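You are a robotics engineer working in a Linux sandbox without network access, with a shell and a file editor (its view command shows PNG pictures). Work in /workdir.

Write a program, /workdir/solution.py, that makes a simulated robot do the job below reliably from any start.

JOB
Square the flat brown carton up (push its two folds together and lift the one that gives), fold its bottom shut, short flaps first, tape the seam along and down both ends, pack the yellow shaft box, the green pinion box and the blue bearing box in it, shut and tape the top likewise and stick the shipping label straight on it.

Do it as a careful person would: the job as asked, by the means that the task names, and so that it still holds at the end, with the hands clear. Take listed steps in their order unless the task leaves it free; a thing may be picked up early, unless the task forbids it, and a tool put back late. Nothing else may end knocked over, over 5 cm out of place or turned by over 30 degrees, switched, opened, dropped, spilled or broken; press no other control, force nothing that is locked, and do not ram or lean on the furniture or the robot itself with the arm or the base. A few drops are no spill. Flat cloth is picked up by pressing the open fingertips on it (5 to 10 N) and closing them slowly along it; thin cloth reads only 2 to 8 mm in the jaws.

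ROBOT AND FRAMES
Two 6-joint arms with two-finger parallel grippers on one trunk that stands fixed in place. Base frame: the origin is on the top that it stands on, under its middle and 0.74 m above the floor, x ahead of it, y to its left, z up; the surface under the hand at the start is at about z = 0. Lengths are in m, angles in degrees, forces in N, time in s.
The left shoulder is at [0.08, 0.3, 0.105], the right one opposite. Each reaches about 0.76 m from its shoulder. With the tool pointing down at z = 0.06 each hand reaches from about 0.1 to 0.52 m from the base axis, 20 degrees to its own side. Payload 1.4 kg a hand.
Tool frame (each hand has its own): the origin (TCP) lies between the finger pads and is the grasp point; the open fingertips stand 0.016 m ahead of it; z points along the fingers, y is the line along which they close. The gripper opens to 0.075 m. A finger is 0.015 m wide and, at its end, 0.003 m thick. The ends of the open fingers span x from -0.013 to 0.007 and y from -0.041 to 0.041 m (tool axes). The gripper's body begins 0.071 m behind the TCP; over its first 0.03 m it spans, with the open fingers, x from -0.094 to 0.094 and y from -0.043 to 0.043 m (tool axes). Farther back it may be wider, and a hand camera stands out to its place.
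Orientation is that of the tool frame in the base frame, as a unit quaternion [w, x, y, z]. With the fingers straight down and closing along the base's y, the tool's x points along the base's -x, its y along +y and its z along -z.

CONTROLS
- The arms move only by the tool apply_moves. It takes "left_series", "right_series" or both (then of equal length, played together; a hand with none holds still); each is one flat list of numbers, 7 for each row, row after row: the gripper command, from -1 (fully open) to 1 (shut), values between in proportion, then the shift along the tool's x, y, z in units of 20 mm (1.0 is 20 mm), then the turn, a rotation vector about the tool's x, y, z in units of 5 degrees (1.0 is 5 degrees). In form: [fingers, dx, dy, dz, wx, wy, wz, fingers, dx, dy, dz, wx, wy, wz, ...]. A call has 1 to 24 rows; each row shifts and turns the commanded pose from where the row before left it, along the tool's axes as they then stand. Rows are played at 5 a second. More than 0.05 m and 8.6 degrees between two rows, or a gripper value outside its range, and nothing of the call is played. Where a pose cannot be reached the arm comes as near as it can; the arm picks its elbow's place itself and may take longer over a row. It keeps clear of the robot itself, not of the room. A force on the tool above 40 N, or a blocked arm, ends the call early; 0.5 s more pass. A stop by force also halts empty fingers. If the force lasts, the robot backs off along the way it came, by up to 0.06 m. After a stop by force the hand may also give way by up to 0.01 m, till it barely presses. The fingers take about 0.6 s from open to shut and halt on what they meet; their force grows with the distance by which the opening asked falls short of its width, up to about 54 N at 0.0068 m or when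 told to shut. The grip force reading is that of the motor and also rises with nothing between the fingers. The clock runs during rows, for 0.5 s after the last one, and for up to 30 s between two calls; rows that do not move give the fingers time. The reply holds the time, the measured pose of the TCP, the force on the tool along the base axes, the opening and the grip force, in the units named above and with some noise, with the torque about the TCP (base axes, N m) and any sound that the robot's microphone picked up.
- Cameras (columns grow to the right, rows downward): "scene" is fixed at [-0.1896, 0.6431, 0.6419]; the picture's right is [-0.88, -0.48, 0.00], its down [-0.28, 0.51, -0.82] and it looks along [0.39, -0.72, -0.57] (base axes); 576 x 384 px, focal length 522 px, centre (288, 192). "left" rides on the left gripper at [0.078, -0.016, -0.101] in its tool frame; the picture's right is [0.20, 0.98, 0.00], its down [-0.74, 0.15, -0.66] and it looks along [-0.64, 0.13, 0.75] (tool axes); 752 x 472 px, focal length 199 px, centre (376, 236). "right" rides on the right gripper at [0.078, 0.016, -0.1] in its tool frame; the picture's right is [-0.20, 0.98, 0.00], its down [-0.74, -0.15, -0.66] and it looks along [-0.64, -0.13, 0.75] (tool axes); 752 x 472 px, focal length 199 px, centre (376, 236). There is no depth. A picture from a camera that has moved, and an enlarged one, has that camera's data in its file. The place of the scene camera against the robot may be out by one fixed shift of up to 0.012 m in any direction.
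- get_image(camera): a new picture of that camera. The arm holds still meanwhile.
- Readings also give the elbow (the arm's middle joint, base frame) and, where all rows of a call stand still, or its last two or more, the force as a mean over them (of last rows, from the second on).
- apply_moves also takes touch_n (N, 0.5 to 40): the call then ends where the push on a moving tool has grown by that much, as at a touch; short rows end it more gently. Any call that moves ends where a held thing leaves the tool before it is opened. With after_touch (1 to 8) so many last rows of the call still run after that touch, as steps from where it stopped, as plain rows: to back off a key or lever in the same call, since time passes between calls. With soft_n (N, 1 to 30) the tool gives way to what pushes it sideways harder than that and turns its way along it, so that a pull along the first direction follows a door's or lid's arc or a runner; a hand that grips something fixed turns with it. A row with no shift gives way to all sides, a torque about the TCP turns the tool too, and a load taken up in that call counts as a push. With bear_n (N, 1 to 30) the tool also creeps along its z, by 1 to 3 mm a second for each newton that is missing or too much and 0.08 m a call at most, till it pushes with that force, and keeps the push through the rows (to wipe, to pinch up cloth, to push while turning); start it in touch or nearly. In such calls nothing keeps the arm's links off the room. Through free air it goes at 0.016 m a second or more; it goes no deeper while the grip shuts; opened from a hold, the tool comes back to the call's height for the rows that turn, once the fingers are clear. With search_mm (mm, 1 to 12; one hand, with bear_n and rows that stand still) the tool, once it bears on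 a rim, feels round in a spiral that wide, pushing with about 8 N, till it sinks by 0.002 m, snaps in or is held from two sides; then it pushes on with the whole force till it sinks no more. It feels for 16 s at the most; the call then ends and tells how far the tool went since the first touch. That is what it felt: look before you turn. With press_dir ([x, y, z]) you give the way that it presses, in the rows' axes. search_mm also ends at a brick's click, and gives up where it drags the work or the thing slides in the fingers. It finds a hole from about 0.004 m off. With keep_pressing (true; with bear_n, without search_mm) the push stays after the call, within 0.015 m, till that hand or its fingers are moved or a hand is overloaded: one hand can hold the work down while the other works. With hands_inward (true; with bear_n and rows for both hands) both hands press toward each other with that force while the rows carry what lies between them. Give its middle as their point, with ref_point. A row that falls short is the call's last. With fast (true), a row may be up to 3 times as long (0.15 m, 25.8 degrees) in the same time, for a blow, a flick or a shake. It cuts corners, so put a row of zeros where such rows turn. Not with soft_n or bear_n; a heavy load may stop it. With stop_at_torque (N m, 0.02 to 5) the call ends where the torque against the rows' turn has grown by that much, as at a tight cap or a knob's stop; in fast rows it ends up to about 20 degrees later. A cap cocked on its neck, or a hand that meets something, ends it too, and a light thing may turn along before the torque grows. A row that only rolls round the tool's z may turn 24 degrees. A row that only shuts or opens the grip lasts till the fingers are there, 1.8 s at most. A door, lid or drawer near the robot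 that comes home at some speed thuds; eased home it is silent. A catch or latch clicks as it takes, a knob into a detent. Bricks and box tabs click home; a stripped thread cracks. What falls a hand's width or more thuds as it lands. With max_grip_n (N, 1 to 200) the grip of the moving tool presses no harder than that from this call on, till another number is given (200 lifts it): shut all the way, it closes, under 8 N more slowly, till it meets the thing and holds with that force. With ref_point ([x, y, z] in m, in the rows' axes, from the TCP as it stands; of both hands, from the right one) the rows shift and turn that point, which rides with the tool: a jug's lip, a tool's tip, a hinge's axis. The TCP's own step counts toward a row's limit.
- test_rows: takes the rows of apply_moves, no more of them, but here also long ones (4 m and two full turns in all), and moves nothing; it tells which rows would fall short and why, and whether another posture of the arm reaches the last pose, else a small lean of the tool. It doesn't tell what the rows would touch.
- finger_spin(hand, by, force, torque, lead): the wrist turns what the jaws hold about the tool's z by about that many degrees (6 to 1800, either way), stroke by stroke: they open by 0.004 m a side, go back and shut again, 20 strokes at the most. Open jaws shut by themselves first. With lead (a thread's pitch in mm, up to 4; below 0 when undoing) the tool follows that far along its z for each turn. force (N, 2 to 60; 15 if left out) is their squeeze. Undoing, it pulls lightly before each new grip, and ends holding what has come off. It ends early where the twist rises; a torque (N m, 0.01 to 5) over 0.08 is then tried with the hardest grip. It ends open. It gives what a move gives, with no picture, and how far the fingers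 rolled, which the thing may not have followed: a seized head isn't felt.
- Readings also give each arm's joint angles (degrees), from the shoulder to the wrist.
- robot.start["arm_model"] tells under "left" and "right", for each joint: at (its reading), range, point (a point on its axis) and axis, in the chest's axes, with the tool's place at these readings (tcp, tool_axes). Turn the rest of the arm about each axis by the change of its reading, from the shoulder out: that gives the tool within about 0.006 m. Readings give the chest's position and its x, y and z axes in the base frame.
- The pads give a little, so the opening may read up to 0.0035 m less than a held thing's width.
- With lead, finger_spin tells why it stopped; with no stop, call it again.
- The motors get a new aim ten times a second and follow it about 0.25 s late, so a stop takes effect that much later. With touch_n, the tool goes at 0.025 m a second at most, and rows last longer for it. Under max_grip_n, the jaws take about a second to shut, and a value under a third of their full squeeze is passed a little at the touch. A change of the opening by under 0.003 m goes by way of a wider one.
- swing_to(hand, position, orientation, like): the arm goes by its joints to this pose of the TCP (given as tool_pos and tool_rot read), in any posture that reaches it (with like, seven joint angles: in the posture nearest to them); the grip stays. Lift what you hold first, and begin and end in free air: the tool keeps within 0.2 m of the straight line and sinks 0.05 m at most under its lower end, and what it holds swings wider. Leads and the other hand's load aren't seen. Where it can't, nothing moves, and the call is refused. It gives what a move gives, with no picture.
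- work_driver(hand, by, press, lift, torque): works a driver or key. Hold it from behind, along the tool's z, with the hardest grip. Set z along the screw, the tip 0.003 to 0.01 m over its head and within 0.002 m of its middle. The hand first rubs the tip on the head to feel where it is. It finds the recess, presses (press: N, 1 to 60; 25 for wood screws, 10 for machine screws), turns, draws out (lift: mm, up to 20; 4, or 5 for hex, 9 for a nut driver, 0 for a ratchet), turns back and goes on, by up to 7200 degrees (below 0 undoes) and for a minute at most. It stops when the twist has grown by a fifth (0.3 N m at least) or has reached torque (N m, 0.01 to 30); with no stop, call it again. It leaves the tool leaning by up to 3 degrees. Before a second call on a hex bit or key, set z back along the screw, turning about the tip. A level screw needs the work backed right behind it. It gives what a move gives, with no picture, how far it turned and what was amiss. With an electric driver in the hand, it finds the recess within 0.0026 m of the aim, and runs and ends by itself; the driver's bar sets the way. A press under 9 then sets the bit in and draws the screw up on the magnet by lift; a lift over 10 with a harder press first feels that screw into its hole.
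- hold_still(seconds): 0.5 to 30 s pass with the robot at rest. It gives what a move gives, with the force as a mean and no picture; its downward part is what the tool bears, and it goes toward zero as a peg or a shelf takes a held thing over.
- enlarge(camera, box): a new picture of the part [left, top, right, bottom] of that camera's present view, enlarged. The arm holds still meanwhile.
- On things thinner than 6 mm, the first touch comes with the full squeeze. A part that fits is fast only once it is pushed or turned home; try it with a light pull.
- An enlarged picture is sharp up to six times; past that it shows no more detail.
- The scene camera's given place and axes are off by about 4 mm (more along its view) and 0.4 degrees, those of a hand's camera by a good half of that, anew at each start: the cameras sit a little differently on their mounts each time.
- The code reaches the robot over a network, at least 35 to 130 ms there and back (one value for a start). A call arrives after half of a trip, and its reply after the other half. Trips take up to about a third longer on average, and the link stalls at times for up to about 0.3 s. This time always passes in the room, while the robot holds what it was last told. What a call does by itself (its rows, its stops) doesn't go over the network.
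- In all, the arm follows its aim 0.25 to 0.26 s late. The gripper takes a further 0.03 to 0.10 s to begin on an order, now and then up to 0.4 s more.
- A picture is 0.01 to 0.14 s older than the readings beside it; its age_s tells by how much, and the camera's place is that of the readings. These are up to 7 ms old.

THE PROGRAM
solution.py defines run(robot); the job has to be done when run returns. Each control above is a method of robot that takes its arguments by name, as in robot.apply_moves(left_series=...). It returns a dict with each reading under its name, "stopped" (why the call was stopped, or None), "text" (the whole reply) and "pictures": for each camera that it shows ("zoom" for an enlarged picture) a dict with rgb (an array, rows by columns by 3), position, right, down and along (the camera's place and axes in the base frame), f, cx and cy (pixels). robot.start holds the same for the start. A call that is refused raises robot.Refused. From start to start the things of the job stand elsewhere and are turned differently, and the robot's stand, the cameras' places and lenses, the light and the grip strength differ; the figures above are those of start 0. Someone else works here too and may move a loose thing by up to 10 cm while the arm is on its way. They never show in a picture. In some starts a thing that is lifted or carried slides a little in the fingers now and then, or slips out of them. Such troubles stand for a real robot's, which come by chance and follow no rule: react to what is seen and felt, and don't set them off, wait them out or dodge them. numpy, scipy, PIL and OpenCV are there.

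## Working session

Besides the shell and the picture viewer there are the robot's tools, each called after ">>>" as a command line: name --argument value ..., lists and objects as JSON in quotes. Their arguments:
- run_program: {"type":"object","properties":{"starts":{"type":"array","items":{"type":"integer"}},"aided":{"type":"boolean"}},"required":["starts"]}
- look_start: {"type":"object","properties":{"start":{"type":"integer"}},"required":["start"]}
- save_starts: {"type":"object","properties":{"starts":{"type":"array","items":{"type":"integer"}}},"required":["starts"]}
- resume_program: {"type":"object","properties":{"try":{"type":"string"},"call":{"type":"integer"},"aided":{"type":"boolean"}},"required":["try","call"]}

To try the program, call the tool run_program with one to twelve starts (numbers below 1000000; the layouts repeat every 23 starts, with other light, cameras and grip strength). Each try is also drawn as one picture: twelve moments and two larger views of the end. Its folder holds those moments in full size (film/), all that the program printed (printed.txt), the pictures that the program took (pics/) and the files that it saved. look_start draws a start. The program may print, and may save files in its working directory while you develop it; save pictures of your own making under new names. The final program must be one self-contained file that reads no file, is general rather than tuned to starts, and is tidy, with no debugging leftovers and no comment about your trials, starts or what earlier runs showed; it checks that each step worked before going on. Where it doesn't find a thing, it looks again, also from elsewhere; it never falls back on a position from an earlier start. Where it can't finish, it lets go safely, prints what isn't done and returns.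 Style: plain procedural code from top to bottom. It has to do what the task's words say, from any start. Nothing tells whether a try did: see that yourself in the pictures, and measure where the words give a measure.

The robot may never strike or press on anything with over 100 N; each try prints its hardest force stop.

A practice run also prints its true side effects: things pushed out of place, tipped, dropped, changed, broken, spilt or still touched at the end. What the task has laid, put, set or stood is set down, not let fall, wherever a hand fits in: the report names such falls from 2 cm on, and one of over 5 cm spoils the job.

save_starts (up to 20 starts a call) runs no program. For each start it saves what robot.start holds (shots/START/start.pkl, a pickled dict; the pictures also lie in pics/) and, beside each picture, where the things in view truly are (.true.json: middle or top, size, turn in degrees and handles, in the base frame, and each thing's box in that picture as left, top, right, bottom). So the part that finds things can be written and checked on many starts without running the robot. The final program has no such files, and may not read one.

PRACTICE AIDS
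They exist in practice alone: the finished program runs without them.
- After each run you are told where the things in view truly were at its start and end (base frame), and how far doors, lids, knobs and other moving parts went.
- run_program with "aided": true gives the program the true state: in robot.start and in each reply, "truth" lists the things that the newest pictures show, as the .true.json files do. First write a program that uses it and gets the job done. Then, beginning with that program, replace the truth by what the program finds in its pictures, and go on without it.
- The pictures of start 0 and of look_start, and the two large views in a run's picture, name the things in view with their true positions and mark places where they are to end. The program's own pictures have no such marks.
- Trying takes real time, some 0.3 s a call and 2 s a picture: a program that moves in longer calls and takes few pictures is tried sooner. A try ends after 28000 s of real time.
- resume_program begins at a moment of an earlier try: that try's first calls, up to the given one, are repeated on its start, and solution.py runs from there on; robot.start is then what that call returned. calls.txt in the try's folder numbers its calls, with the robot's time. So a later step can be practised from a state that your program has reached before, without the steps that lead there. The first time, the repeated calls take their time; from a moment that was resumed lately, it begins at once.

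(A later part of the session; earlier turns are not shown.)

```bash
cd /workdir && cat src/tape.py src/label.py
```

```text
# ---------------------------------------------------------------- taping

def seam_frame():
    """In the middle of the carton's upper face, x along the seam and away from the robot."""
    K = CARTON["K"]
    return flat_pose(K[0, 3], K[1, 3], wrap(bearing(K[:3, 0]), 180), K[2, 3] + (HEIGHT + CARD) / 2)


def gun_hold(G):
    """How to hold the gun where it lies: from straight above, or leaning outward as far as the reach asks for."""
    holds = GUN_HOLD @ pose(R=rot(Y, -np.arange(0, 41, 4)))
    return holds[np.argmax(np.minimum(inverse(STATE["taper"], G @ holds)[1], 14))]


def gun_lifted(T):
    inward = heading(bearing(arm_base(STATE["taper"]) - T[:3, 3]))
    return shifted(T, np.outer((0.025, 0.09), Z) + np.outer((0.01, 0.07), inward))


def take_gun():
    hand = STATE["taper"]
    GRIP[hand] = 0.075
    for _ in range(3):
        seen = PLACE[GUN]
        travel(hand, raised(hand, seen @ gun_hold(seen), 0.07))
        if still_there(GUN, hand):
            break
    STATE["gun hold"] = gun_hold(PLACE[GUN])
    STATE.setdefault("gun home", PLACE[GUN])
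    T = PLACE[GUN] @ STATE["gun hold"]
    GRIP[hand] = 0.06
    go(hand, [raised(hand, T, 0.06), shifted(T, 0.025 * Z), T], 0.08)
    jaws(hand, 0.0, max_grip_n=200)
    if abs(opening(hand) - 0.022) > 0.006:
        raise Slipped("the tape gun is not in the fingers")
    carrying(hand, carried(inv(STATE["gun hold"]), GUN_BALLS), 3.9)
    del WORLD[GUN]
    go(hand, gun_lifted(T), 0.08)


def put_gun_back():
    hand, T = STATE["taper"], STATE["gun home"] @ STATE["gun hold"]
    low, high = gun_lifted(T)
    travel(hand, high)
    go(hand, [low, shifted(T, 0.006 * Z)], 0.08)
    carrying(hand)
    go(hand, T, 0.02)
    jaws(hand, 0.06)
    go(hand, [shifted(T, 0.025 * Z), raised(hand, T, 0.07)])
    put(GUN, STATE.pop("gun home"))


def gun_pose(S, x, z, lean, ahead=0.0, up=0.0):
    """The command that brings the roller to a place in the seam's plane and lets it press ahead and upward."""
    T = S @ pose((x, 0, z), rot(Y, -lean) @ np.column_stack([-X, Z, Y])) @ STATE["gun hold"]
    return pressing(STATE["taper"], T, (at(S, (x, 0, z)), S[:3, :3] @ (ahead, 0, up)))


# The roller's way: place along the seam, height over it, the handle's slope, and the push ahead and upward.
# It rounds the far edge with little force, for there the soft arm would let it run away.
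OUT = LENGTH / 2 + CARD + ROLLER
ONTO_THE_END = [(-OUT - 0.025, -0.024, 76, 0, 0), (-OUT, -0.024, 76, 1, 0), (-OUT, -0.024, 76, 5, 0)]
UP_THE_END = [(-OUT, height, 76, 5.5, 0) for height in (-0.024, -0.048, -0.002)]
OVER_THE_EDGE = [(-OUT, height, 76, 4.4, 0) for height in np.arange(0.007, 0.05, 0.007)]
ONTO_THE_SEAM = [(-OUT + 0.026, ROLLER, 76, 0.5, -1), (-OUT + 0.026, ROLLER, 76, 0.7, -5), (-0.09, ROLLER, 77, 0.7, -6.5)]
ALONG_THE_SEAM = [(-0.06, ROLLER, 77, 0.5, -6.5), (0, ROLLER, 68, 0.5, -6.5), (0.06, ROLLER, 54, 0.5, -6.5)]
DOWN_THE_END = [(0.118, ROLLER, 40, 0.3, -6), (OUT - ROLLER, ROLLER, 35, 0, -2.5), (OUT + 0.008, 0.004, 32, 0, -1),
                (OUT + 0.006, -0.01, 28, 0, -0.5), (OUT, -0.012, 25, -6.5, -0.5), (OUT, -0.056, 27, -6.5, -0.5)]
CUT_OFF = [(OUT, -0.05, slope, -4, 0) for slope in (45, 53, 60, 66)]


def swept(S, way):
    """The balls that the arm with the gun fills on a way."""
    hand = STATE["taper"]
    poses = np.array([gun_pose(S, *step[:3]) for step in way])
    return arm_balls(hand, inverse(hand, poses)[0], gripper_balls(hand)).reshape(-1, 4)


def roller():
    return (inv(seam_frame()) @ tool(STATE["taper"]) @ inv(STATE["gun hold"]))[:3, 3]


def holding(T, ahead=1.0):
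    """The command with which the free hand holds the carton down against the roller's push.

    An arm that is told to be much more than 0.1 m from where it is counts as blocked."""
    told = pressing(STATE["packer"], T, (at(T, TIP), -(16 if abs(ahead) >= 1 else 12) * Z - 0.3 * ahead * seam_frame()[:3, 0]))
    return blend(T, told, min(1, 0.102 / gap(T, told)[0]))


def roll(way, held):
    """Lead the gun along a way, steering it back to the seam, while the other hand keeps pressing. Returns what was heard."""
    hand, steer, heard = STATE["taper"], STATE["steer"], ""
    for step in way:
        for _ in range(2):
            stopped = move({hand: gun_pose(seam_frame() @ pose(steer), *step), STATE["packer"]: holding(held, step[3])}, 0.05, 22)
            heard += STATE["reply"].get("heard", "")
            gunlog(step)  # DBG
            if not stopped:
                break
        _, aside, height = roller()
        if step[0] < 0.1 and (abs(aside) > 0.028 or height < step[1] - 0.025):
            go(hand, tool(hand), 0.08)
            raise Trouble("the roller has run off the seam")
        steer[1] = np.clip(steer[1] - 0.5 * aside, -0.012, 0.012)
    return heard


def hold_down(spots, towards, rolls, width, way):
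    """Press the free hand's fingers on the carton, where the gun will pass them by. Returns the pose that touches.

    Open fingers come from higher up, astride the seam, and take both long flaps down with them."""
    hand, S, astride = STATE["packer"], seam_frame(), width > 0.05
    k, toward, tilt, roll = grid(range(len(spots)), towards, np.arange(10, 61, 5), rolls)
    options = S @ touching(np.array(spots)[k], pointing(toward, tilt, roll), -Z, width)
    blocks = [carton_at(**{upper_end(): [90] * 4})] * 2
    high, low = best_option(hand, np.stack([shifted(options, (0.065 if astride else 0.03) * Z), options], 1), width, blocks,
                            [swept(S, way) + (0, 0, 0, 0.018)] * 2, tilt / 150)
    GRIP[hand] = width
    travel(hand, high)
    if astride:
        carton_stayed()
    go(hand, [low, holding(low)], 0.06)
    set_carton(**{upper_end(): [90] * 4})
    sh("hold", [hand])  # DBG
    return low


def lay_tape():
    """Up the near end, along the seam and down the far end. Where the roller meets the card tells how to correct its way."""
    holder, steer = STATE["packer"], np.zeros(3)
    STATE["steer"] = steer
    held = hold_down([(0.088, 0, 0)], np.arange(-35, 36, 5), 0, 0.075, UP_THE_END + ONTO_THE_SEAM)
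    roll(ONTO_THE_END, held)
    steer[0] = np.clip(roller()[0] + OUT - 0.004, -0.015, 0.018)
    roll(UP_THE_END, held)
    steer[0] = np.clip(roller()[0] + OUT - 0.004, steer[0], steer[0] + 0.006)
    for step in OVER_THE_EDGE:
        if roller()[0] - steer[0] < 0.013 - OUT:
            roll([step], held)
    roll(ONTO_THE_SEAM, held)
    go(holder, [held, shifted(held, 0.03 * Z)], 0.08)
    held = hold_down([(x, -0.063, 0) for x in (-0.03, 0, 0.03)], np.arange(50, 131, 10), (-90, 0, 90), 0.01, ONTO_THE_SEAM + ALONG_THE_SEAM + DOWN_THE_END)
    roll(ALONG_THE_SEAM, held)
    steer[2] = np.clip(roller()[2] - ROLLER, -0.008, 0.015)
    roll(DOWN_THE_END, held)
    for step in CUT_OFF:
        if "snap" in roll([step], held):
            break
    roll([(OUT + 0.05, -0.06, step[2], 0, 0), (OUT + 0.05, 0.03, 58, 0, 0)], held)
    go(holder, [held, shifted(held, 0.03 * Z)], 0.08)


def with_gun(*actions):
    """Do some things with the gun in the hand, taking it up again whenever it slips out on the way."""
    hand = STATE["taper"]
    for action in actions:
        for tries_left in (3, 2, 1, 0):
            try:
                if not WEIGHT[hand]:
                    take_gun()
                action()
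                break
            except Slipped:
                lost(GUN, hand)
                if not tries_left or action is lay_tape:
                    raise


def is_taped(tails):
    """Whether tape shows all along the seam and so far down both ends. Taped card is richer in colour."""
    S, end = seam_frame(), LENGTH / 2 + CARD
    along, across = np.arange(-end - tails, end + tails, 0.002), np.linspace(-0.07, 0.07, 71)
    below = np.maximum(np.abs(along) - end, 0)
    track = np.column_stack([np.clip(along, -end, end), 0 * along, -below])
    outward = np.where(below[:, None] > 0, np.outer(np.sign(along), X), Z)
    pictures = [look(STATE["taper"], at(S, (0.22, 0.12, 0.06)), at(S, (0.1, 0, -0.03))),
                look(STATE["packer"], at(S, (-0.25, -0.12, 0.12)), at(S, (-0.1, 0, -0.03)))]
    taped = np.zeros(len(track), bool)
    for picture in pictures + overview():
        strip = sampled(picture, at(S, track[:, None] + np.outer(across, Y)))
        richness = np.log((strip["rgb"][..., 0] + 1.0) / (strip["rgb"][..., 2] + 1.0))
        plain = np.median(richness[:, np.abs(across) > 0.045], 1)
        sides = [np.median(richness[:, np.abs(across - y) < 0.005], 1) for y in (-0.007, 0.007)]
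        in_view = np.sum(outward * unit(at(inv(S), picture["pose"][:3, 3]) - track), 1) > 0.3
        taped |= in_view & (plain > 0.2) & (np.minimum(*sides) > plain + 0.2)
    print("   tape", "".join("#" if t else "." for t in taped[::2]))  # DBG
    return np.convolve(taped, np.ones(5), "valid").all()


def tape_seam():
    """Lay a strip along the seam, and another one if that has left a gap."""
    for tails in (0.056, 0.038, 0.038):
        bring(level_pose(SEAM_HEADING))
        with_gun(lambda: travel(STATE["taper"], gun_pose(seam_frame(), -OUT - 0.04, 0, 76)), lay_tape, put_gun_back)
        mark("tape laid")  # DBG
        see_carton()
        if is_taped(tails):
            return
    raise Trouble("the tape does not cover the seam")


def fold_shut():
    """Short flaps first, then the long ones, which stay half up until they are taped."""
    for _ in range(5):
        flaps = CARTON[upper_end()]
        if min(flaps[0::2]) < 70:
            bring(level_pose(SEAM_HEADING if upper_end() == "top" else 90))
            crease_short_flaps()
        elif min(flaps[1::2]) < 40:
            bring(level_pose(SEAM_HEADING))
            crease_long_flaps()
        else:
            return
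        see_carton()
        mark("flaps")  # DBG
    raise Trouble("the flaps do not stay down")


# ---------------------------------------------------------------- the label

PINCH, BESIDE_SEAM = np.array([-0.037, -0.003, 0.0]), -0.045


def laying_way():
    """Poses of the label's pinched end: down on to the flap with the free end first, then back off it."""
    places = ((-0.029, 0.08), (-0.029, 0.055), (-0.034, 0.043), (-0.041, 0.028), (-0.045, 0.01), (-0.055, 0.015), (-0.085, 0.024))
    return seam_frame() @ pose([(x, BESIDE_SEAM, z) for x, z in places], rot(Y, 27))


def take_label():
    """Pinch the end that stands out from the feeder. Returns the tool's pose against that end."""
    hand = STATE["taper"]
    GRIP[hand] = 0.03
    search(LABEL, hand, PLACE[LABEL][:3, 3])
    askew, slope, side = grid(np.arange(-55, 56, 5), np.arange(15, 46, 6), (1, -1))
    holds = placing(np.zeros(3), frame(heading(askew), np.outer(side, Z)))
    pinches = PLACE[LABEL] @ pose(PINCH, rot(Y, slope)) @ holds
    extra = awkwardness(hand, laying_way()[::2] @ holds[:, None], 0.01, [carton_at()] * 4) + (askew / 90) ** 2 + (slope / 50) ** 4
    before, T = best_option(hand, np.stack([pinches @ pose(-0.035 * Z), pinches], 1), 0.03, extra=extra, but=[LABEL])
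    held = holds[np.argmin(np.abs(pinches - T).sum((1, 2)))]
    k = np.argmin(np.abs(pinches - T).sum((1, 2))); print("   pinch", askew[k], slope[k], side[k], extra[k].round(2))  # DBG
    travel(hand, before)
    go(hand, T, 0.04)
    jaws(hand, 0.0, max_grip_n=200)
    out = -PLACE[LABEL][:3, 0]
    go(hand, [raised(hand, shifted(T, d * out), height) for d, height in ((0.02, 0.02), (0.03, 0.04), (0.04, 0.08))], 0.03)
    carrying(hand, carried(inv(held), np.vstack([string_of((0, y, 0), (0.08, y, -0.015), 0.012, 4) for y in (-0.028, 0.028)])))
    lab("lifted")  # DBG
    return held


def press_label(x, y):
    """Press the free hand's fingertips on a place of the top. Returns the way back."""
    hand = STATE["packer"]
    toward, tilt = grid(np.arange(70, 111, 10), np.arange(10, 41, 5))
    options = seam_frame() @ touching(np.array([x, y, 0]), pointing(toward, tilt, 0), -Z, 0.03)
    high, low = best_option(hand, np.stack([shifted(options, 0.03 * Z), options], 1), 0.03, [carton_at()] * 2, [body_now(OTHER[hand])] * 2)
    GRIP[hand] = 0.03
    travel(hand, high)
    go(hand, [low, pressing(hand, low, (at(low, TIP), -8 * Z))], 0.05)
    pause(1)
    lab("pressed")  # DBG
    return [low, high]


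def check_label():
    """Make sure that the whole label lies on the top, square with the carton."""
    S = seam_frame()
    picture = look(STATE["packer"], at(S, (0, -0.06, 0.2)), at(S, (0, BESIDE_SEAM, 0)))
    x, y = np.meshgrid(np.arange(-0.11, 0.11, 0.001), np.arange(-0.085, 0.07, 0.001))
    top = sampled(picture, at(S, np.stack([x, y, 0 * x], -1)))
    paper = cv2.morphologyEx(np.uint8(top["colours"] & BROWN == 0) & top["seen"], cv2.MORPH_OPEN, np.ones((15, 15)))
    _, size, angle = cv2.minAreaRect(cv2.findNonZero(paper)) if paper.any() else (0, (0, 0), 0)
    print("   label seen", np.round(_), np.round(size), round(wrap(angle, 90), 1), paper.sum())  # DBG
    if paper.sum() * 0.001 ** 2 < 0.7 * LABEL_SIZE[0] * LABEL_SIZE[1] or abs(wrap(angle, 90)) > 8:
        raise Trouble("the label does not lie straight on the carton")


def stick_label():
    """Lay its free end on a flap, lower the rest, and press it on with the other hand before letting go."""
    hand, presser = STATE["taper"], STATE["packer"]
    try:
        if not len(LOAD[hand]):
            STATE["label hold"] = take_label()
        way = laying_way() @ STATE["label hold"]
        travel(hand, way[0])
        carton_stayed()
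        lab("above")  # DBG
        go(hand, way[1:5], 0.03)
    except Slipped:
        carrying(hand)
        raise
    carrying(hand)
    back = press_label(0.018, BESIDE_SEAM)
    jaws(hand, 0.01)
    go(hand, way[5:], 0.03)
    travel(hand, rest_pose(hand))
    go(presser, back, 0.05)
    for aside in (-0.02, 0.02):
        go(presser, press_label(-0.018, BESIDE_SEAM + aside), 0.05)
    see_carton()
    lab("end")  # DBG
    check_label()
```

```bash
cd /workdir && cat src/see.py
```

```text
# ---------------------------------------------------------------- finding the loose things

BOXES = {"yellow shaft box": (0.165, 0.036, 0.034), "green pinion box": (0.054, 0.054, 0.03), "blue bearing box": (0.052, 0.052, 0.02)}
GUN, LABEL = "tape gun", "shipping label"
LABEL_SIZE, FEEDER_HEIGHT = np.array([0.1, 0.076, 0.0]), 0.075      # the label's x points on to its feeder

# For each thing: the height of its frame over the table, and its shape. The first part is the one to look out for.
LOOKS = {name: (size[2] / 2, [(cuboid(0, size), colour), (cuboid(0.5 * Z, (1, 1, 0)) * size, colour), (cuboid((0, -0.29, 0.5), (1, 0.42, 0)) * size, 0)])
         for (name, size), colour in zip(BOXES.items(), (YELLOW, GREEN, BLUE))}
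LOOKS[GUN] = GUN_LEVEL, [(cylinder(ROLL_MIDDLE, HUB, 0.024, 0.026), RED),
                         (cuboid((HANDLE_ROOT + HANDLE_END) / 2, (0.1335, 0.022, 0.028)), RED),
                         (cylinder(0, ROLLER, -0.024, 0.024), ORANGE), (cylinder(0, ROLLER, 0.024, 0.026), 0),
                         (cylinder(ROLL_MIDDLE, ROLL, -0.024, 0.024), ORANGE), (cylinder(ROLL_MIDDLE, HUB, 0.024, 0.026), RED)]
LOOKS[LABEL] = FEEDER_HEIGHT, [(cuboid((0.037, 0, -0.0385), (0.11, 0.12, 0.073)), DARK), (cuboid(0, LABEL_SIZE), WHITE)]
PLACE = {}


def put(name, T):
    points = np.vstack([points for points, _ in LOOKS[name][1]])
    PLACE[name], WORLD[name] = T, [block(T @ pose((points.min(0) + points.max(0)) / 2), np.ptp(points, axis=0))]


def likely_spots(colour, height, width, pictures, near, within):
    """Places where the pictures agree best that they show a patch of a colour."""
    steps = np.arange(-within, within, 0.005)
    spots = np.stack(np.meshgrid(near[0] + steps, near[1] + steps, height), -1)[:, :, 0]
    maps = [sampled(p, spots) for p in pictures]
    share = sum((m["colours"] & colour) > 0 for m in maps) / (0.5 + sum(m["seen"] > 0 for m in maps))
    reach = np.min([np.linalg.norm(spots - arm_base(hand), axis=-1) for hand in SIDE], 0)
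    share = cv2.GaussianBlur(share, (0, 0), width / 0.015) * (reach < 0.62)
    for _ in range(3):
        if share.max() > 0.08:
            spot = spots.reshape(-1, 3)[share.argmax()]
            share = share * (np.linalg.norm(spots - spot, axis=-1) > max(0.07, width))
            yield spot


def match(name, pictures, spot):
    """The pose near a spot at which a thing fits the pictures best, and how well it does."""
    level, shape = LOOKS[name]
    key, colour, extent = shape[0][0].mean(0), shape[0][1], np.ptp(shape[0][0], axis=0)
    radius = 0.03 + extent[0] / 2 + max(np.linalg.norm(points - key, axis=1).max() for points, _ in shape)
    views = [view_of(p, spot, radius) for p in pictures]
    views = sorted(views, key=lambda view: -view["sharp"] * np.count_nonzero(view["colours"][80:180, 80:180] & colour))[:5]
    # Glare tells nothing of the colour under it.
    views = [dict(view, edges=edges(view), seen=view["seen"] * ((view["colours"] != WHITE) | (name == LABEL))) for view in views]

    def lying(change):
        return moved(pose((*spot[:2], level)), change) @ pose(-key * (1, 1, 0))

    def merit(change):
        there = placed(lying(change), shape)
        return score(views, there) + 12 * sum(along_edges(view, there) for view in views)

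    rough = []
    for quarter, along in zip(*grid(range(0, 360, 90), np.linspace(-0.25, 0.25, 3) * extent[0] if extent[0] > 0.15 else 0)):
        more, aside, yaw = grid((-0.015, 0, 0.015), (-0.015, 0, 0.015), quarter + np.arange(0, 90, 10))
        guesses = (along + more)[:, None] * heading(yaw) + aside[:, None] * heading(yaw + 90) + np.outer(yaw, Z)
        rough.append(climb(merit, guesses, (0.008, 0.008, 5), 4))
    if name in PLACE:
        rough.append(np.array([*(at(PLACE[name], key) - spot)[:2], bearing(PLACE[name][:3, 0])]))
    T = lying(max((climb(merit, [guess], (0.005, 0.005, 3), 10) for guess in rough[-1:] + sorted(rough, key=merit)[-3:]), key=merit))
    return T, likeness(views, placed(T, shape), colour * (colour != DARK))


def spot_in(name, pictures, near, within):
    """Look for a thing in some pictures, and note its place if it is there."""
    found, best = None, 0.45
    level, ((points, colour), *_) = LOOKS[name]
    for spot in likely_spots(colour, level + points[:, 2].mean(), np.ptp(points[:, 1]), pictures, near, within):
        T, alike = match(name, pictures, spot)
        dbg_thing(name, T, alike, pictures)  # DBG
        if alike > best:
            found, best = T, alike
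        if best > 0.65:
            break
    if found is not None:
        put(name, found)
    return found is not None


def search(name, hand, near):
    """Look for a thing round a place, from one side after the other."""
    inward = bearing(arm_base(hand) - near)
    for around, within in ((0, 0.2), (70, 0.25), (-70, 0.3), (180, 0.35)):
        pictures = [look(hand, near * (1, 1, 0) + 0.12 * heading(inward + around) + 0.3 * Z, near), scene_near(near, 2 * within)]
        if spot_in(name, pictures[:1], near, within) or spot_in(name, pictures[1:], near, within):
            return
    raise Trouble(f"the {name} is nowhere to be seen")


def still_there(name, hand):
    """Look at a thing from where the hand is, else from elsewhere. Tells whether it has kept its place."""
    before = PLACE[name]
    near = at(before, LOOKS[name][1][0][0].mean(0))
    if not spot_in(name, [take(hand)], near, 0.12):
        here = AIM[hand]
        search(name, hand, near)
        travel(hand, here)
    return gap(PLACE[name], before)[0] < 0.02


def table_edge(pictures):
    """A frame on the table's far edge, x outward: the line in the table's plane along which the pictures agree on an edge."""
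    x, y = np.meshgrid(np.arange(0, 1, 0.004), np.arange(-0.6, 0.6, 0.01))
    steps, counts = 0, 0.5
    for p in pictures:
        strip = sampled(p, np.stack([x, y, 0 * x], -1))
        seen = cv2.erode(strip["seen"], np.ones((5, 5))) > 0
        step = np.abs(np.gradient(cv2.GaussianBlur(np.log(strip["rgb"] + 20.0), (0, 0), 1), axis=1)).max(-1)
        steps, counts = steps + np.minimum(step, 0.06) * seen, counts + seen

    def agreement(line):
        columns = np.int32((line[0] - y[:, 0] * sin(line[1]) / cos(line[1])) / 0.004)
        return np.median((steps / counts)[range(len(y)), columns])

    ahead, yaw = max(zip(*grid(np.arange(0.26, 0.7, 0.004), range(-20, 21))), key=agreement)
    print("   edge", round(ahead, 3), yaw, round(agreement((ahead, yaw)), 3))  # DBG
    return flat_pose(ahead, 0, yaw)


def survey():
    """Learn the errors of the arms and the cameras, and where everything is."""
    WORLD["behind"] = [block(pose((-0.3, 0, 0.13)), (0.42, 2, 0.27))]
    pictures = look_round()
    mark("calibrated")  # DBG
    STATE["scene"] = take("scene")
    learn_tints(pictures + [STATE["scene"]])
    STATE["edge"] = table_edge(pictures)
    if not spot_in(GUN, pictures, np.zeros(3), 0.9):
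        raise Trouble("the tape gun is nowhere to be seen")
    STATE["taper"] = "left" if PLACE[GUN][1, 3] > 0 else "right"
    STATE["packer"] = OTHER[STATE["taper"]]
    for name, hand, near in [(LABEL, STATE["taper"], PLACE[GUN][:3, 3])] + [(name, STATE["packer"], 0.2 * X) for name in BOXES]:
        if not spot_in(name, pictures, near, 0.4):
            search(name, hand, near)
    find_flat_carton(pictures)


# ---------------------------------------------------------------- finding the carton

def carton_shape(**changes):
    return [(at(T, cuboid(0, 2 * half)), BROWN) for T, half in carton_at(**changes)]


def carton_views(pictures, middle, radius):
    """Views of a place, less what the other things may hide."""
    views = [view_of(p, middle, radius) for p in pictures]
    for view in views:
        free = painted(view, [(at(T, cuboid(0, 2 * half + 0.008)), 1) for T, half in things("carton", "behind")]) == 0
        view.update(seen=view["seen"] * free, colours=view["colours"] * free)
    return views


def match_carton(views, reach, K, corner):
    """The pose and the corner angle, near those given, at which the carton's outline fits best, and how well it does."""
    loose = not any(CARTON["bottom"][k] > 60 for k in (0, 2))

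    def state(change):
        angle = np.clip(corner + change[3], *((2, 135) if loose else (87, 92)))
        return {"K": on_table(moved(K, change), corner=angle), "corner": angle}

    def merit(change):
        return score(views, carton_shape(**state(change)))

    guesses = np.random.default_rng(0).uniform(-1, 1, (int(3000 * reach), 4)) * (reach, reach, 600 * reach, 400 * reach)
    found = state(climb(merit, [np.zeros(4), *guesses], (0.012, 0.012, 5, 5)))
    return likeness(views, carton_shape(**found), BROWN), found


def see_flaps(views):
    """Correct the angles of the upper flaps where the outline clearly speaks against them."""
    end = upper_end()
    for k in range(4):
        options = [[a if i == k else b for i, b in enumerate(CARTON[end])] for a in (CARTON[end][k], 0, 25, 50, 90)]
        merits = np.array([score(views, carton_shape(**{end: angles})) for angles in options])
        print("      flap", k, CARTON[end][k], (100 * merits / merits[0] - 100).round(1)) if merits.max() > 1.003 * merits[0] else 0  # DBG
        if merits.max() > 1.01 * merits[0]:
            set_carton(**{end: options[merits.argmax()]})


def carton_outline():
    """Where the fixed camera shows card, and where it could, at and next to the carton."""
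    view, = carton_views([take("scene")], CARTON["K"][:3, 3], 0.32)
    near = cv2.dilate(painted(view, carton_shape()), np.ones((25, 25))) > 0
    contents = painted(view, [(at(PLACE[name], cuboid(0, np.add(size, 0.025))), 1) for name, size in BOXES.items()])
    return view["colours"] & BROWN > 0, near & (contents == 0) & (cv2.erode(view["seen"], np.ones((7, 7))) > 0)


def carton_stayed():
    """Make sure that the fixed camera shows the carton as it did when that was last looked at."""
    (before, seen_before), (now, seen_now) = STATE["outline"], carton_outline()
    changed = cv2.erode(np.uint8((before ^ now) & seen_before & seen_now), np.ones((3, 3)))
    share = changed.sum() / (1000 + np.count_nonzero((before | now) & seen_before & seen_now))
    print(f"   stayed {share:.3f}", np.count_nonzero((before | now) & seen_before & seen_now)) if share > 0.004 else 0  # DBG
    if share > 0.04:
        raise Trouble("the carton has been moved")


def see_carton(*others):
    """Look where the carton is: about as it should be, or else at one of some other poses, each with its corner angle."""
    for reach in (0.02, 0.15):
        pictures = overview()
        views = carton_views(pictures, CARTON["K"][:3, 3], 0.27 + reach / 2)
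        alike, found = max((match_carton(views, reach, *guess) for guess in ((CARTON["K"], CARTON["corner"]), *others)), key=lambda fit: fit[0])
        dbg_carton(alike, found)  # DBG
        if alike > (0.87 if reach < 0.1 else 0.75):
            set_carton(**found)
            if abs(CARTON["K"][2, 2]) > 0.9:
                see_flaps(views)
            STATE["outline"] = carton_outline()
            return pictures
    raise Trouble("the carton can't be made out")


def slots_show(pictures, K):
    """How much darker it is where the slots between the upper flaps of a flat carton would be."""
    x, z = np.meshgrid(np.linspace(-0.055, -0.015, 41), [s * v for s in (1, -1) for v in np.linspace(0.065, 0.125, 10)])
    depths = [0.0]
    for p in pictures:
        strip = sampled(p, at(K, np.stack([x, 0 * x - 0.006, z], -1)))
        rows = strip["rgb"][strip["seen"].all(1)][..., 0] + 1.0
        depths += list(1 - rows.min(1) / np.median(rows, 1))
    return np.mean(depths)


def find_flat_carton(pictures):
    """Find it by its outline. The fold that rises is the one farther from the slots."""
    for spot in likely_spots(BROWN, 0.01, 0.25, pictures, 0.2 * X, 0.7):
        views = sorted(carton_views(pictures, spot, 0.32), key=lambda view: -np.count_nonzero(view["colours"] & BROWN))[:8]
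        set_carton(K=pose(spot, rot(X, -90)))
        rough = max((moved(CARTON["K"], (0, 0, yaw)) for yaw in range(0, 180, 10)), key=lambda K: score(views, carton_shape(K=K)))
        alike, found = match_carton(views, 0.04, rough, 2)
        dbg_carton(alike, found); print("   slots", [slots_show(pictures, moved(found["K"], (0, 0, a))).round(2) for a in (0, 180)])  # DBG
        if alike > 0.7:
            set_carton(K=max((moved(found["K"], (0, 0, yaw)) for yaw in (0, 180)), key=lambda K: slots_show(pictures, K)))
            STATE["outline"] = carton_outline()
            return
    raise Trouble("the flat carton is nowhere to be seen")
```

```bash
cd /workdir && ls runs | tail -8 && ls runs/068_start16 && grep -h -i "leant" -r runs/068*/*.txt | head; cat off.py; cat sheet.py | head -40
```

```text
067_start7
067_start9
068_start16
068_start18
068_start19
068_start20
068_start21
068_start22
calls.txt
film
film.png
log.txt
pics
pics.pkl
printed.txt
rec.pkl
snaps.pkl
solution.py
   TEXT 203 the right forearm leant on something, up to 9 N
   TEXT 210 the right forearm leant on something, up to 7 N
   TEXT 214 the right forearm leant on something, up to 6 N
   TEXT 188 the right forearm leant on something, up to 6 N
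   TEXT 195 the right forearm leant on something, up to 5 N
   TEXT 203 the right forearm leant on something, up to 11 N
   TEXT 210 the right forearm leant on something, up to 9 N
   TEXT 214 the right forearm leant on something, up to 6 N
   TEXT 198 the right forearm leant on something, up to 7 N
   TEXT 206 the right forearm leant on something, up to 6 N
# offline helpers
import json,glob,pickle,sys,os
from PIL import Image
for f in open('/workdir/parts.txt').read().split(): exec(open('/workdir/'+f).read())
np.set_printoptions(precision=4,suppress=True,linewidth=200)
def load(path):
    path=sorted(glob.glob('/workdir/'+path))[0].rsplit('.',1)[0]
    d=json.load(open(path+'.json')); d['rgb']=np.array(Image.open(path+'.png').convert('RGB')); d['pose']=camera_pose(dict(d,camera='scene')); return d
def tp(p, head=0, tilt=0, roll=0):
    return pose(p, rot(Z, head) @ rot(Y, 180 - tilt) @ rot(Z, -roll))
def save(im,name='a'): Image.fromarray(im).save(f'/workdir/v/{name}.png')
def fake(ql=None,qr=None):
    """offline robot state"""
    r={'clock':0}
    for h,q in (('left',ql),('right',qr)):
        T=forward(h,rest_pose(h) if q is None else q)[0]; x,y,z,w=Rotation.from_matrix(T[:3,:3]).as_quat()
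        r[h+'_tool_pos']=T[:3,3]; r[h+'_tool_rot']=[w,x,y,z]; r[h+'_width']=0.0; carrying(h); set_aim(h,T); GRIP[h]=0.075
    STATE['reply']=r
def cam(eye,look=(0.22,0,0.12),f=700,W=480,H=400):
    z=unit(np.subtract(look,eye)); R=frame(z,-Z if abs(z[2])<0.99 else -X); return dict(pose=pose(eye,R),f=f,cx=W/2,cy=H/2,W=W,H=H)
def render(c,balls,blocks):
    W,H=c['W'],c['H']; d=unit(rays(c,np.stack(np.meshgrid(np.arange(W),np.arange(H)),-1))); e=c['pose'][:3,3]
    t=np.where(d[...,2]<0,-e[2]/np.minimum(d[...,2],-1e-6),9); P=e+d*t[...,None]
    im=np.zeros((H,W,3))+(150+20*((np.floor(P[...,0]*10)+np.floor(P[...,1]*10))%2))[...,None]; dep=t.copy(); light=unit([0.3,-0.5,0.8])
    for T,h in blocks:
        o=at(inv(T),e); dd=d@T[:3,:3]; dd=np.where(np.abs(dd)<1e-9,1e-9,dd); t1=(-h-o)/dd; t2=(h-o)/dd; lo=np.minimum(t1,t2); tn=lo.max(-1); ok=(tn<np.maximum(t1,t2).min(-1))&(tn<dep)&(tn>0)
        s=0.55+0.45*np.abs(T[:3,:3].T@light)[lo.argmax(-1)]; im[ok]=s[ok][:,None]*[220,160,90]; dep[ok]=tn[ok]
    for B,col in zip(balls,([90,120,255],[90,220,120],[255,80,80],[200,200,200])):
        for b in B:
            u,v=project(c,b[:3]); r=b[3]*c['f']/max(0.05,np.linalg.norm(b[:3]-e))*1.4+2; sl=np.s_[max(0,int(v-r)):max(0,int(v+r)),max(0,int(u-r)):max(0,int(u+r))]
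            m=d[sl]@(b[:3]-e); disc=m**2-np.sum((b[:3]-e)**2)+b[3]**2; tn=m-np.sqrt(np.maximum(disc,0)); ok=(disc>0)&(tn<dep[sl])
            n=(e+d[sl]*tn[...,None]-b[:3])/b[3]; im[sl][ok]=(0.6+0.4*(n@light))[ok][:,None]*col; dep[sl][ok]=tn[ok]
    return im.clip(0,255).astype(np.uint8)
def body(hand,T,w=0.0,load=np.zeros((0,4))):
    return arm_balls(hand,inverse(hand,T)[0],np.vstack([finger_balls(w),palm_balls(hand),load]))
def tr(s):
    d={}
    for c in ('scene','left','right'):
        for t in json.load(open(f'/workdir/shots/{s}/pics/000_{c}.true.json'))['things']: d[t['name']]=t
    return d
def restore(run,n):
    S=pickle.load(open(sorted(glob.glob(f'/workdir/runs/{run}*/snaps.pkl'))[-1],'rb')); v=pickle.loads(S[n]); fake()
    for k,x in v.items():
        if k!='n' and k in globals(): globals()[k].update(x)
    r=STATE['reply']
    for h in SIDE:
        T=as_read(h,AIM[h]); x,y,z,w=Rotation.from_matrix(T[:3,:3]).as_quat(); r[h+'_tool_pos']=T[:3,3]; r[h+'_tool_rot']=[w,x,y,z]; r[h+'_width']=GRIP[h]
def recs(run,t0,t1,hand=None):
    for h,c,A,T,F,M,why in pickle.load(open(sorted(glob.glob(f'/workdir/runs/{run}*/rec.pkl'))[-1],'rb')):
        if t0<=c<=t1 and hand in (None,h): print(h[0],round(c),A[:3,3].round(3),inverse(h,A)[0].round().astype(int),round(inverse(h,A)[1]),(inverse(h,T)[0]-inverse(h,A)[0]).round().astype(int),np.round(F).astype(int),(why or '')[:30])
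def pics(run, rgb=True):
    d=sorted(glob.glob(f'/workdir/runs/{run}'))[-1]; P=pickle.load(open(d+'/pics.pkl','rb'))
    fs=sorted(glob.glob(d+'/pics/*.png'),key=lambda f:int(os.path.basename(f).split('_')[0]))[-len(P):]
    for p,f in zip(P,fs):
        j=json.load(open(f[:-3]+'json')); assert np.allclose(j['position'],p['position'],atol=1e-3) and abs(j['f']-p['f'])<1,(f,p['n'])
        p['file']=f
        if rgb: p['rgb']=np.array(Image.open(f).convert('RGB'))
    return P
def mosaic(ims,cols,W,name='a'):
    H=W*2//3; S=Image.new('RGB',(cols*W,H*((len(ims)+cols-1)//cols)))
    for k,im in enumerate(ims):
        im=Image.fromarray(im); s=min(W/im.width,H/im.height); S.paste(im.resize((int(im.width*s),int(im.height*s)),Image.LANCZOS),(k%cols*W,k//cols*H))
    S.save(f'/workdir/v/{name}.png')
class Rb: pass
def session(run):
    """pictures of a run, prepared with no errors known"""
    s=int(run.split('start')[1]); fake(); r=Rb(); f=glob.glob(f'/workdir/runs/{run}/start.pkl'); r.start=pickle.load(open(f[0] if f else f'/workdir/shots/{s}/start.pkl','rb')); connect(r)
    for h in SIDE: JOINT_ERROR[h]=np.zeros(6); BASE_ERROR[h]=np.zeros(3)
    for c in CAMERA_ERROR: CAMERA_ERROR[c]=pose()
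    P=pics(run); again(P); return P
def again(P):
    for p in P:
        STATE['reply']=p['reply']
        for h in SIDE: GRIP[h]=opening(h)
        prepared(p)
def ready(s):
    P=session(f'058_start{s}')
    for k,v in pickle.load(open('/workdir/cal058.pkl','rb'))[s].items(): globals()[k].update(v)
    again(P); T={}
    for p in P: T.update(p['truth'])
    return P,T
SEEN={}
exec('def true_pose'+open('/workdir/src/dbg.py').read().split('def true_pose')[1])
def shots(run):
    """pictures of a run with the errors that it found itself"""
    fake(); S=pickle.load(open(f'/workdir/runs/{run}/snaps.pkl','rb')); v=pickle.loads(S[max(S)])
    for k in ('HOME','EYE','JOINT_ERROR','BASE_ERROR','CAMERA_ERROR','TINT','STATE'): globals()[k].update(v[k])
    P=pics(run)
    for p in P:
        p['snap']=pickle.loads(S[max(k for k in S if k<=p['n'])]); STATE['reply']=p['reply']
        for k in ('GRIP','LOAD'): globals()[k].update(p['snap'][k])
        prepared(p)
    return P
def recal(P):
    solve_errors(P[:22])
    for p in P: p['pose']=camera_pose(p)
def masked(p):
    im=p['rgb'].copy(); e=p['robot']^(cv2.erode(np.uint8(p['robot']),np.ones((3,3)))>0); im[e]=(255,0,255); return im
def jac(hand,T,point):
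    q=inverse(hand,T)[0]; _,(sh,el,wr,ce)=forward(hand,q); ac=heading(q[0]+90)
    axes=np.array([Z,ac,ac,ac,unit(np.cross(ce-wr,ac)),-T[:3,2]]); pts=np.array([arm_base(hand),sh,el,wr,ce,ce]); return np.cross(axes,point-pts)
def forces(run,n,t0,t1):
    restore(run,n); S=seam_frame(); out={}
    for h,c,A,T,F,M,why in pickle.load(open(f'/workdir/runs/{run}/rec.pkl','rb')):
        if t0<=c<=t1:
            gun=h==STATE['taper']; p=(T@inv(STATE['gun hold']))[:3,3] if gun else at(T,TIP)
            tq=np.radians(inverse(h,A)[0]-inverse(h,T)[0])*STIFFNESS; w=np.array([.3,.3,.3,1,1,1])
            f=np.linalg.lstsq(jac(h,T,p)*w[:,None],tq*w,rcond=None)[0]
            out.setdefault(c,[]).append(f"{h[0]} {(1000*at(inv(S),p)).round().astype(int)} f{(f@S[:3,:3]).round(1)} F{(-np.array(F)@S[:3,:3]).round().astype(int)}"+(f" tq{tq.round(1)}" if gun else ''))
    for c,v in out.items(): print(round(c),re.sub(' +',' ',' | '.join(v)))
def unfolded(p,gain=1.3):
    CARTON.update(p['snap']['CARTON']); S=seam_frame(); end=0.124
    along, across = np.arange(-end - 0.11, end + 0.11, 0.001), np.linspace(-0.09, 0.09, 181)
    below = np.maximum(np.abs(along) - end, 0)
    track = np.stack(np.broadcast_arrays(np.clip(along, -end, end)[:, None], across, -below[:, None]), -1)
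    s=sampled(p,at(S,track)); im=np.uint8(np.clip(s['rgb']*gain,0,255)); im[s['seen']==0]//=2; im[[110,358],:15]=255; return im
import sys,glob,os
from PIL import Image, ImageDraw
# usage: sheet.py [run-prefix|-] [cols] [first] [last] [width] [pattern]
a=sys.argv[1:]+[None]*6
run=sorted(glob.glob('/workdir/runs/'+(a[0] if a[0] and a[0]!='-' else '')+'*'),key=lambda p:int(os.path.basename(p).split('_')[0]))[-1]
cols=int(a[1] or 3); W=int(a[4] or 576)
fs=sorted(glob.glob(run+'/'+(a[5] or 'pics/*.png')))
fs=[f for f in fs if '/pics/000_' not in f]
fs=fs[int(a[2] or 0):int(a[3] or 999)]
H=W*2//3
S=Image.new('RGB',(cols*W,max(8,H*((len(fs)+cols-1)//cols))))
for k,f in enumerate(fs):
    im=Image.open(f).convert('RGB'); s=min(W/im.width,H/im.height); im=im.resize((int(im.width*s),int(im.height*s)),Image.LANCZOS)
    ImageDraw.Draw(im).text((3,3),os.path.basename(f)[:-4],fill=(255,255,0))
    S.paste(im,((k%cols)*W,(k//cols)*H))
S.save('/workdir/v/a.png'); print(run,len(fs),S.size)
```

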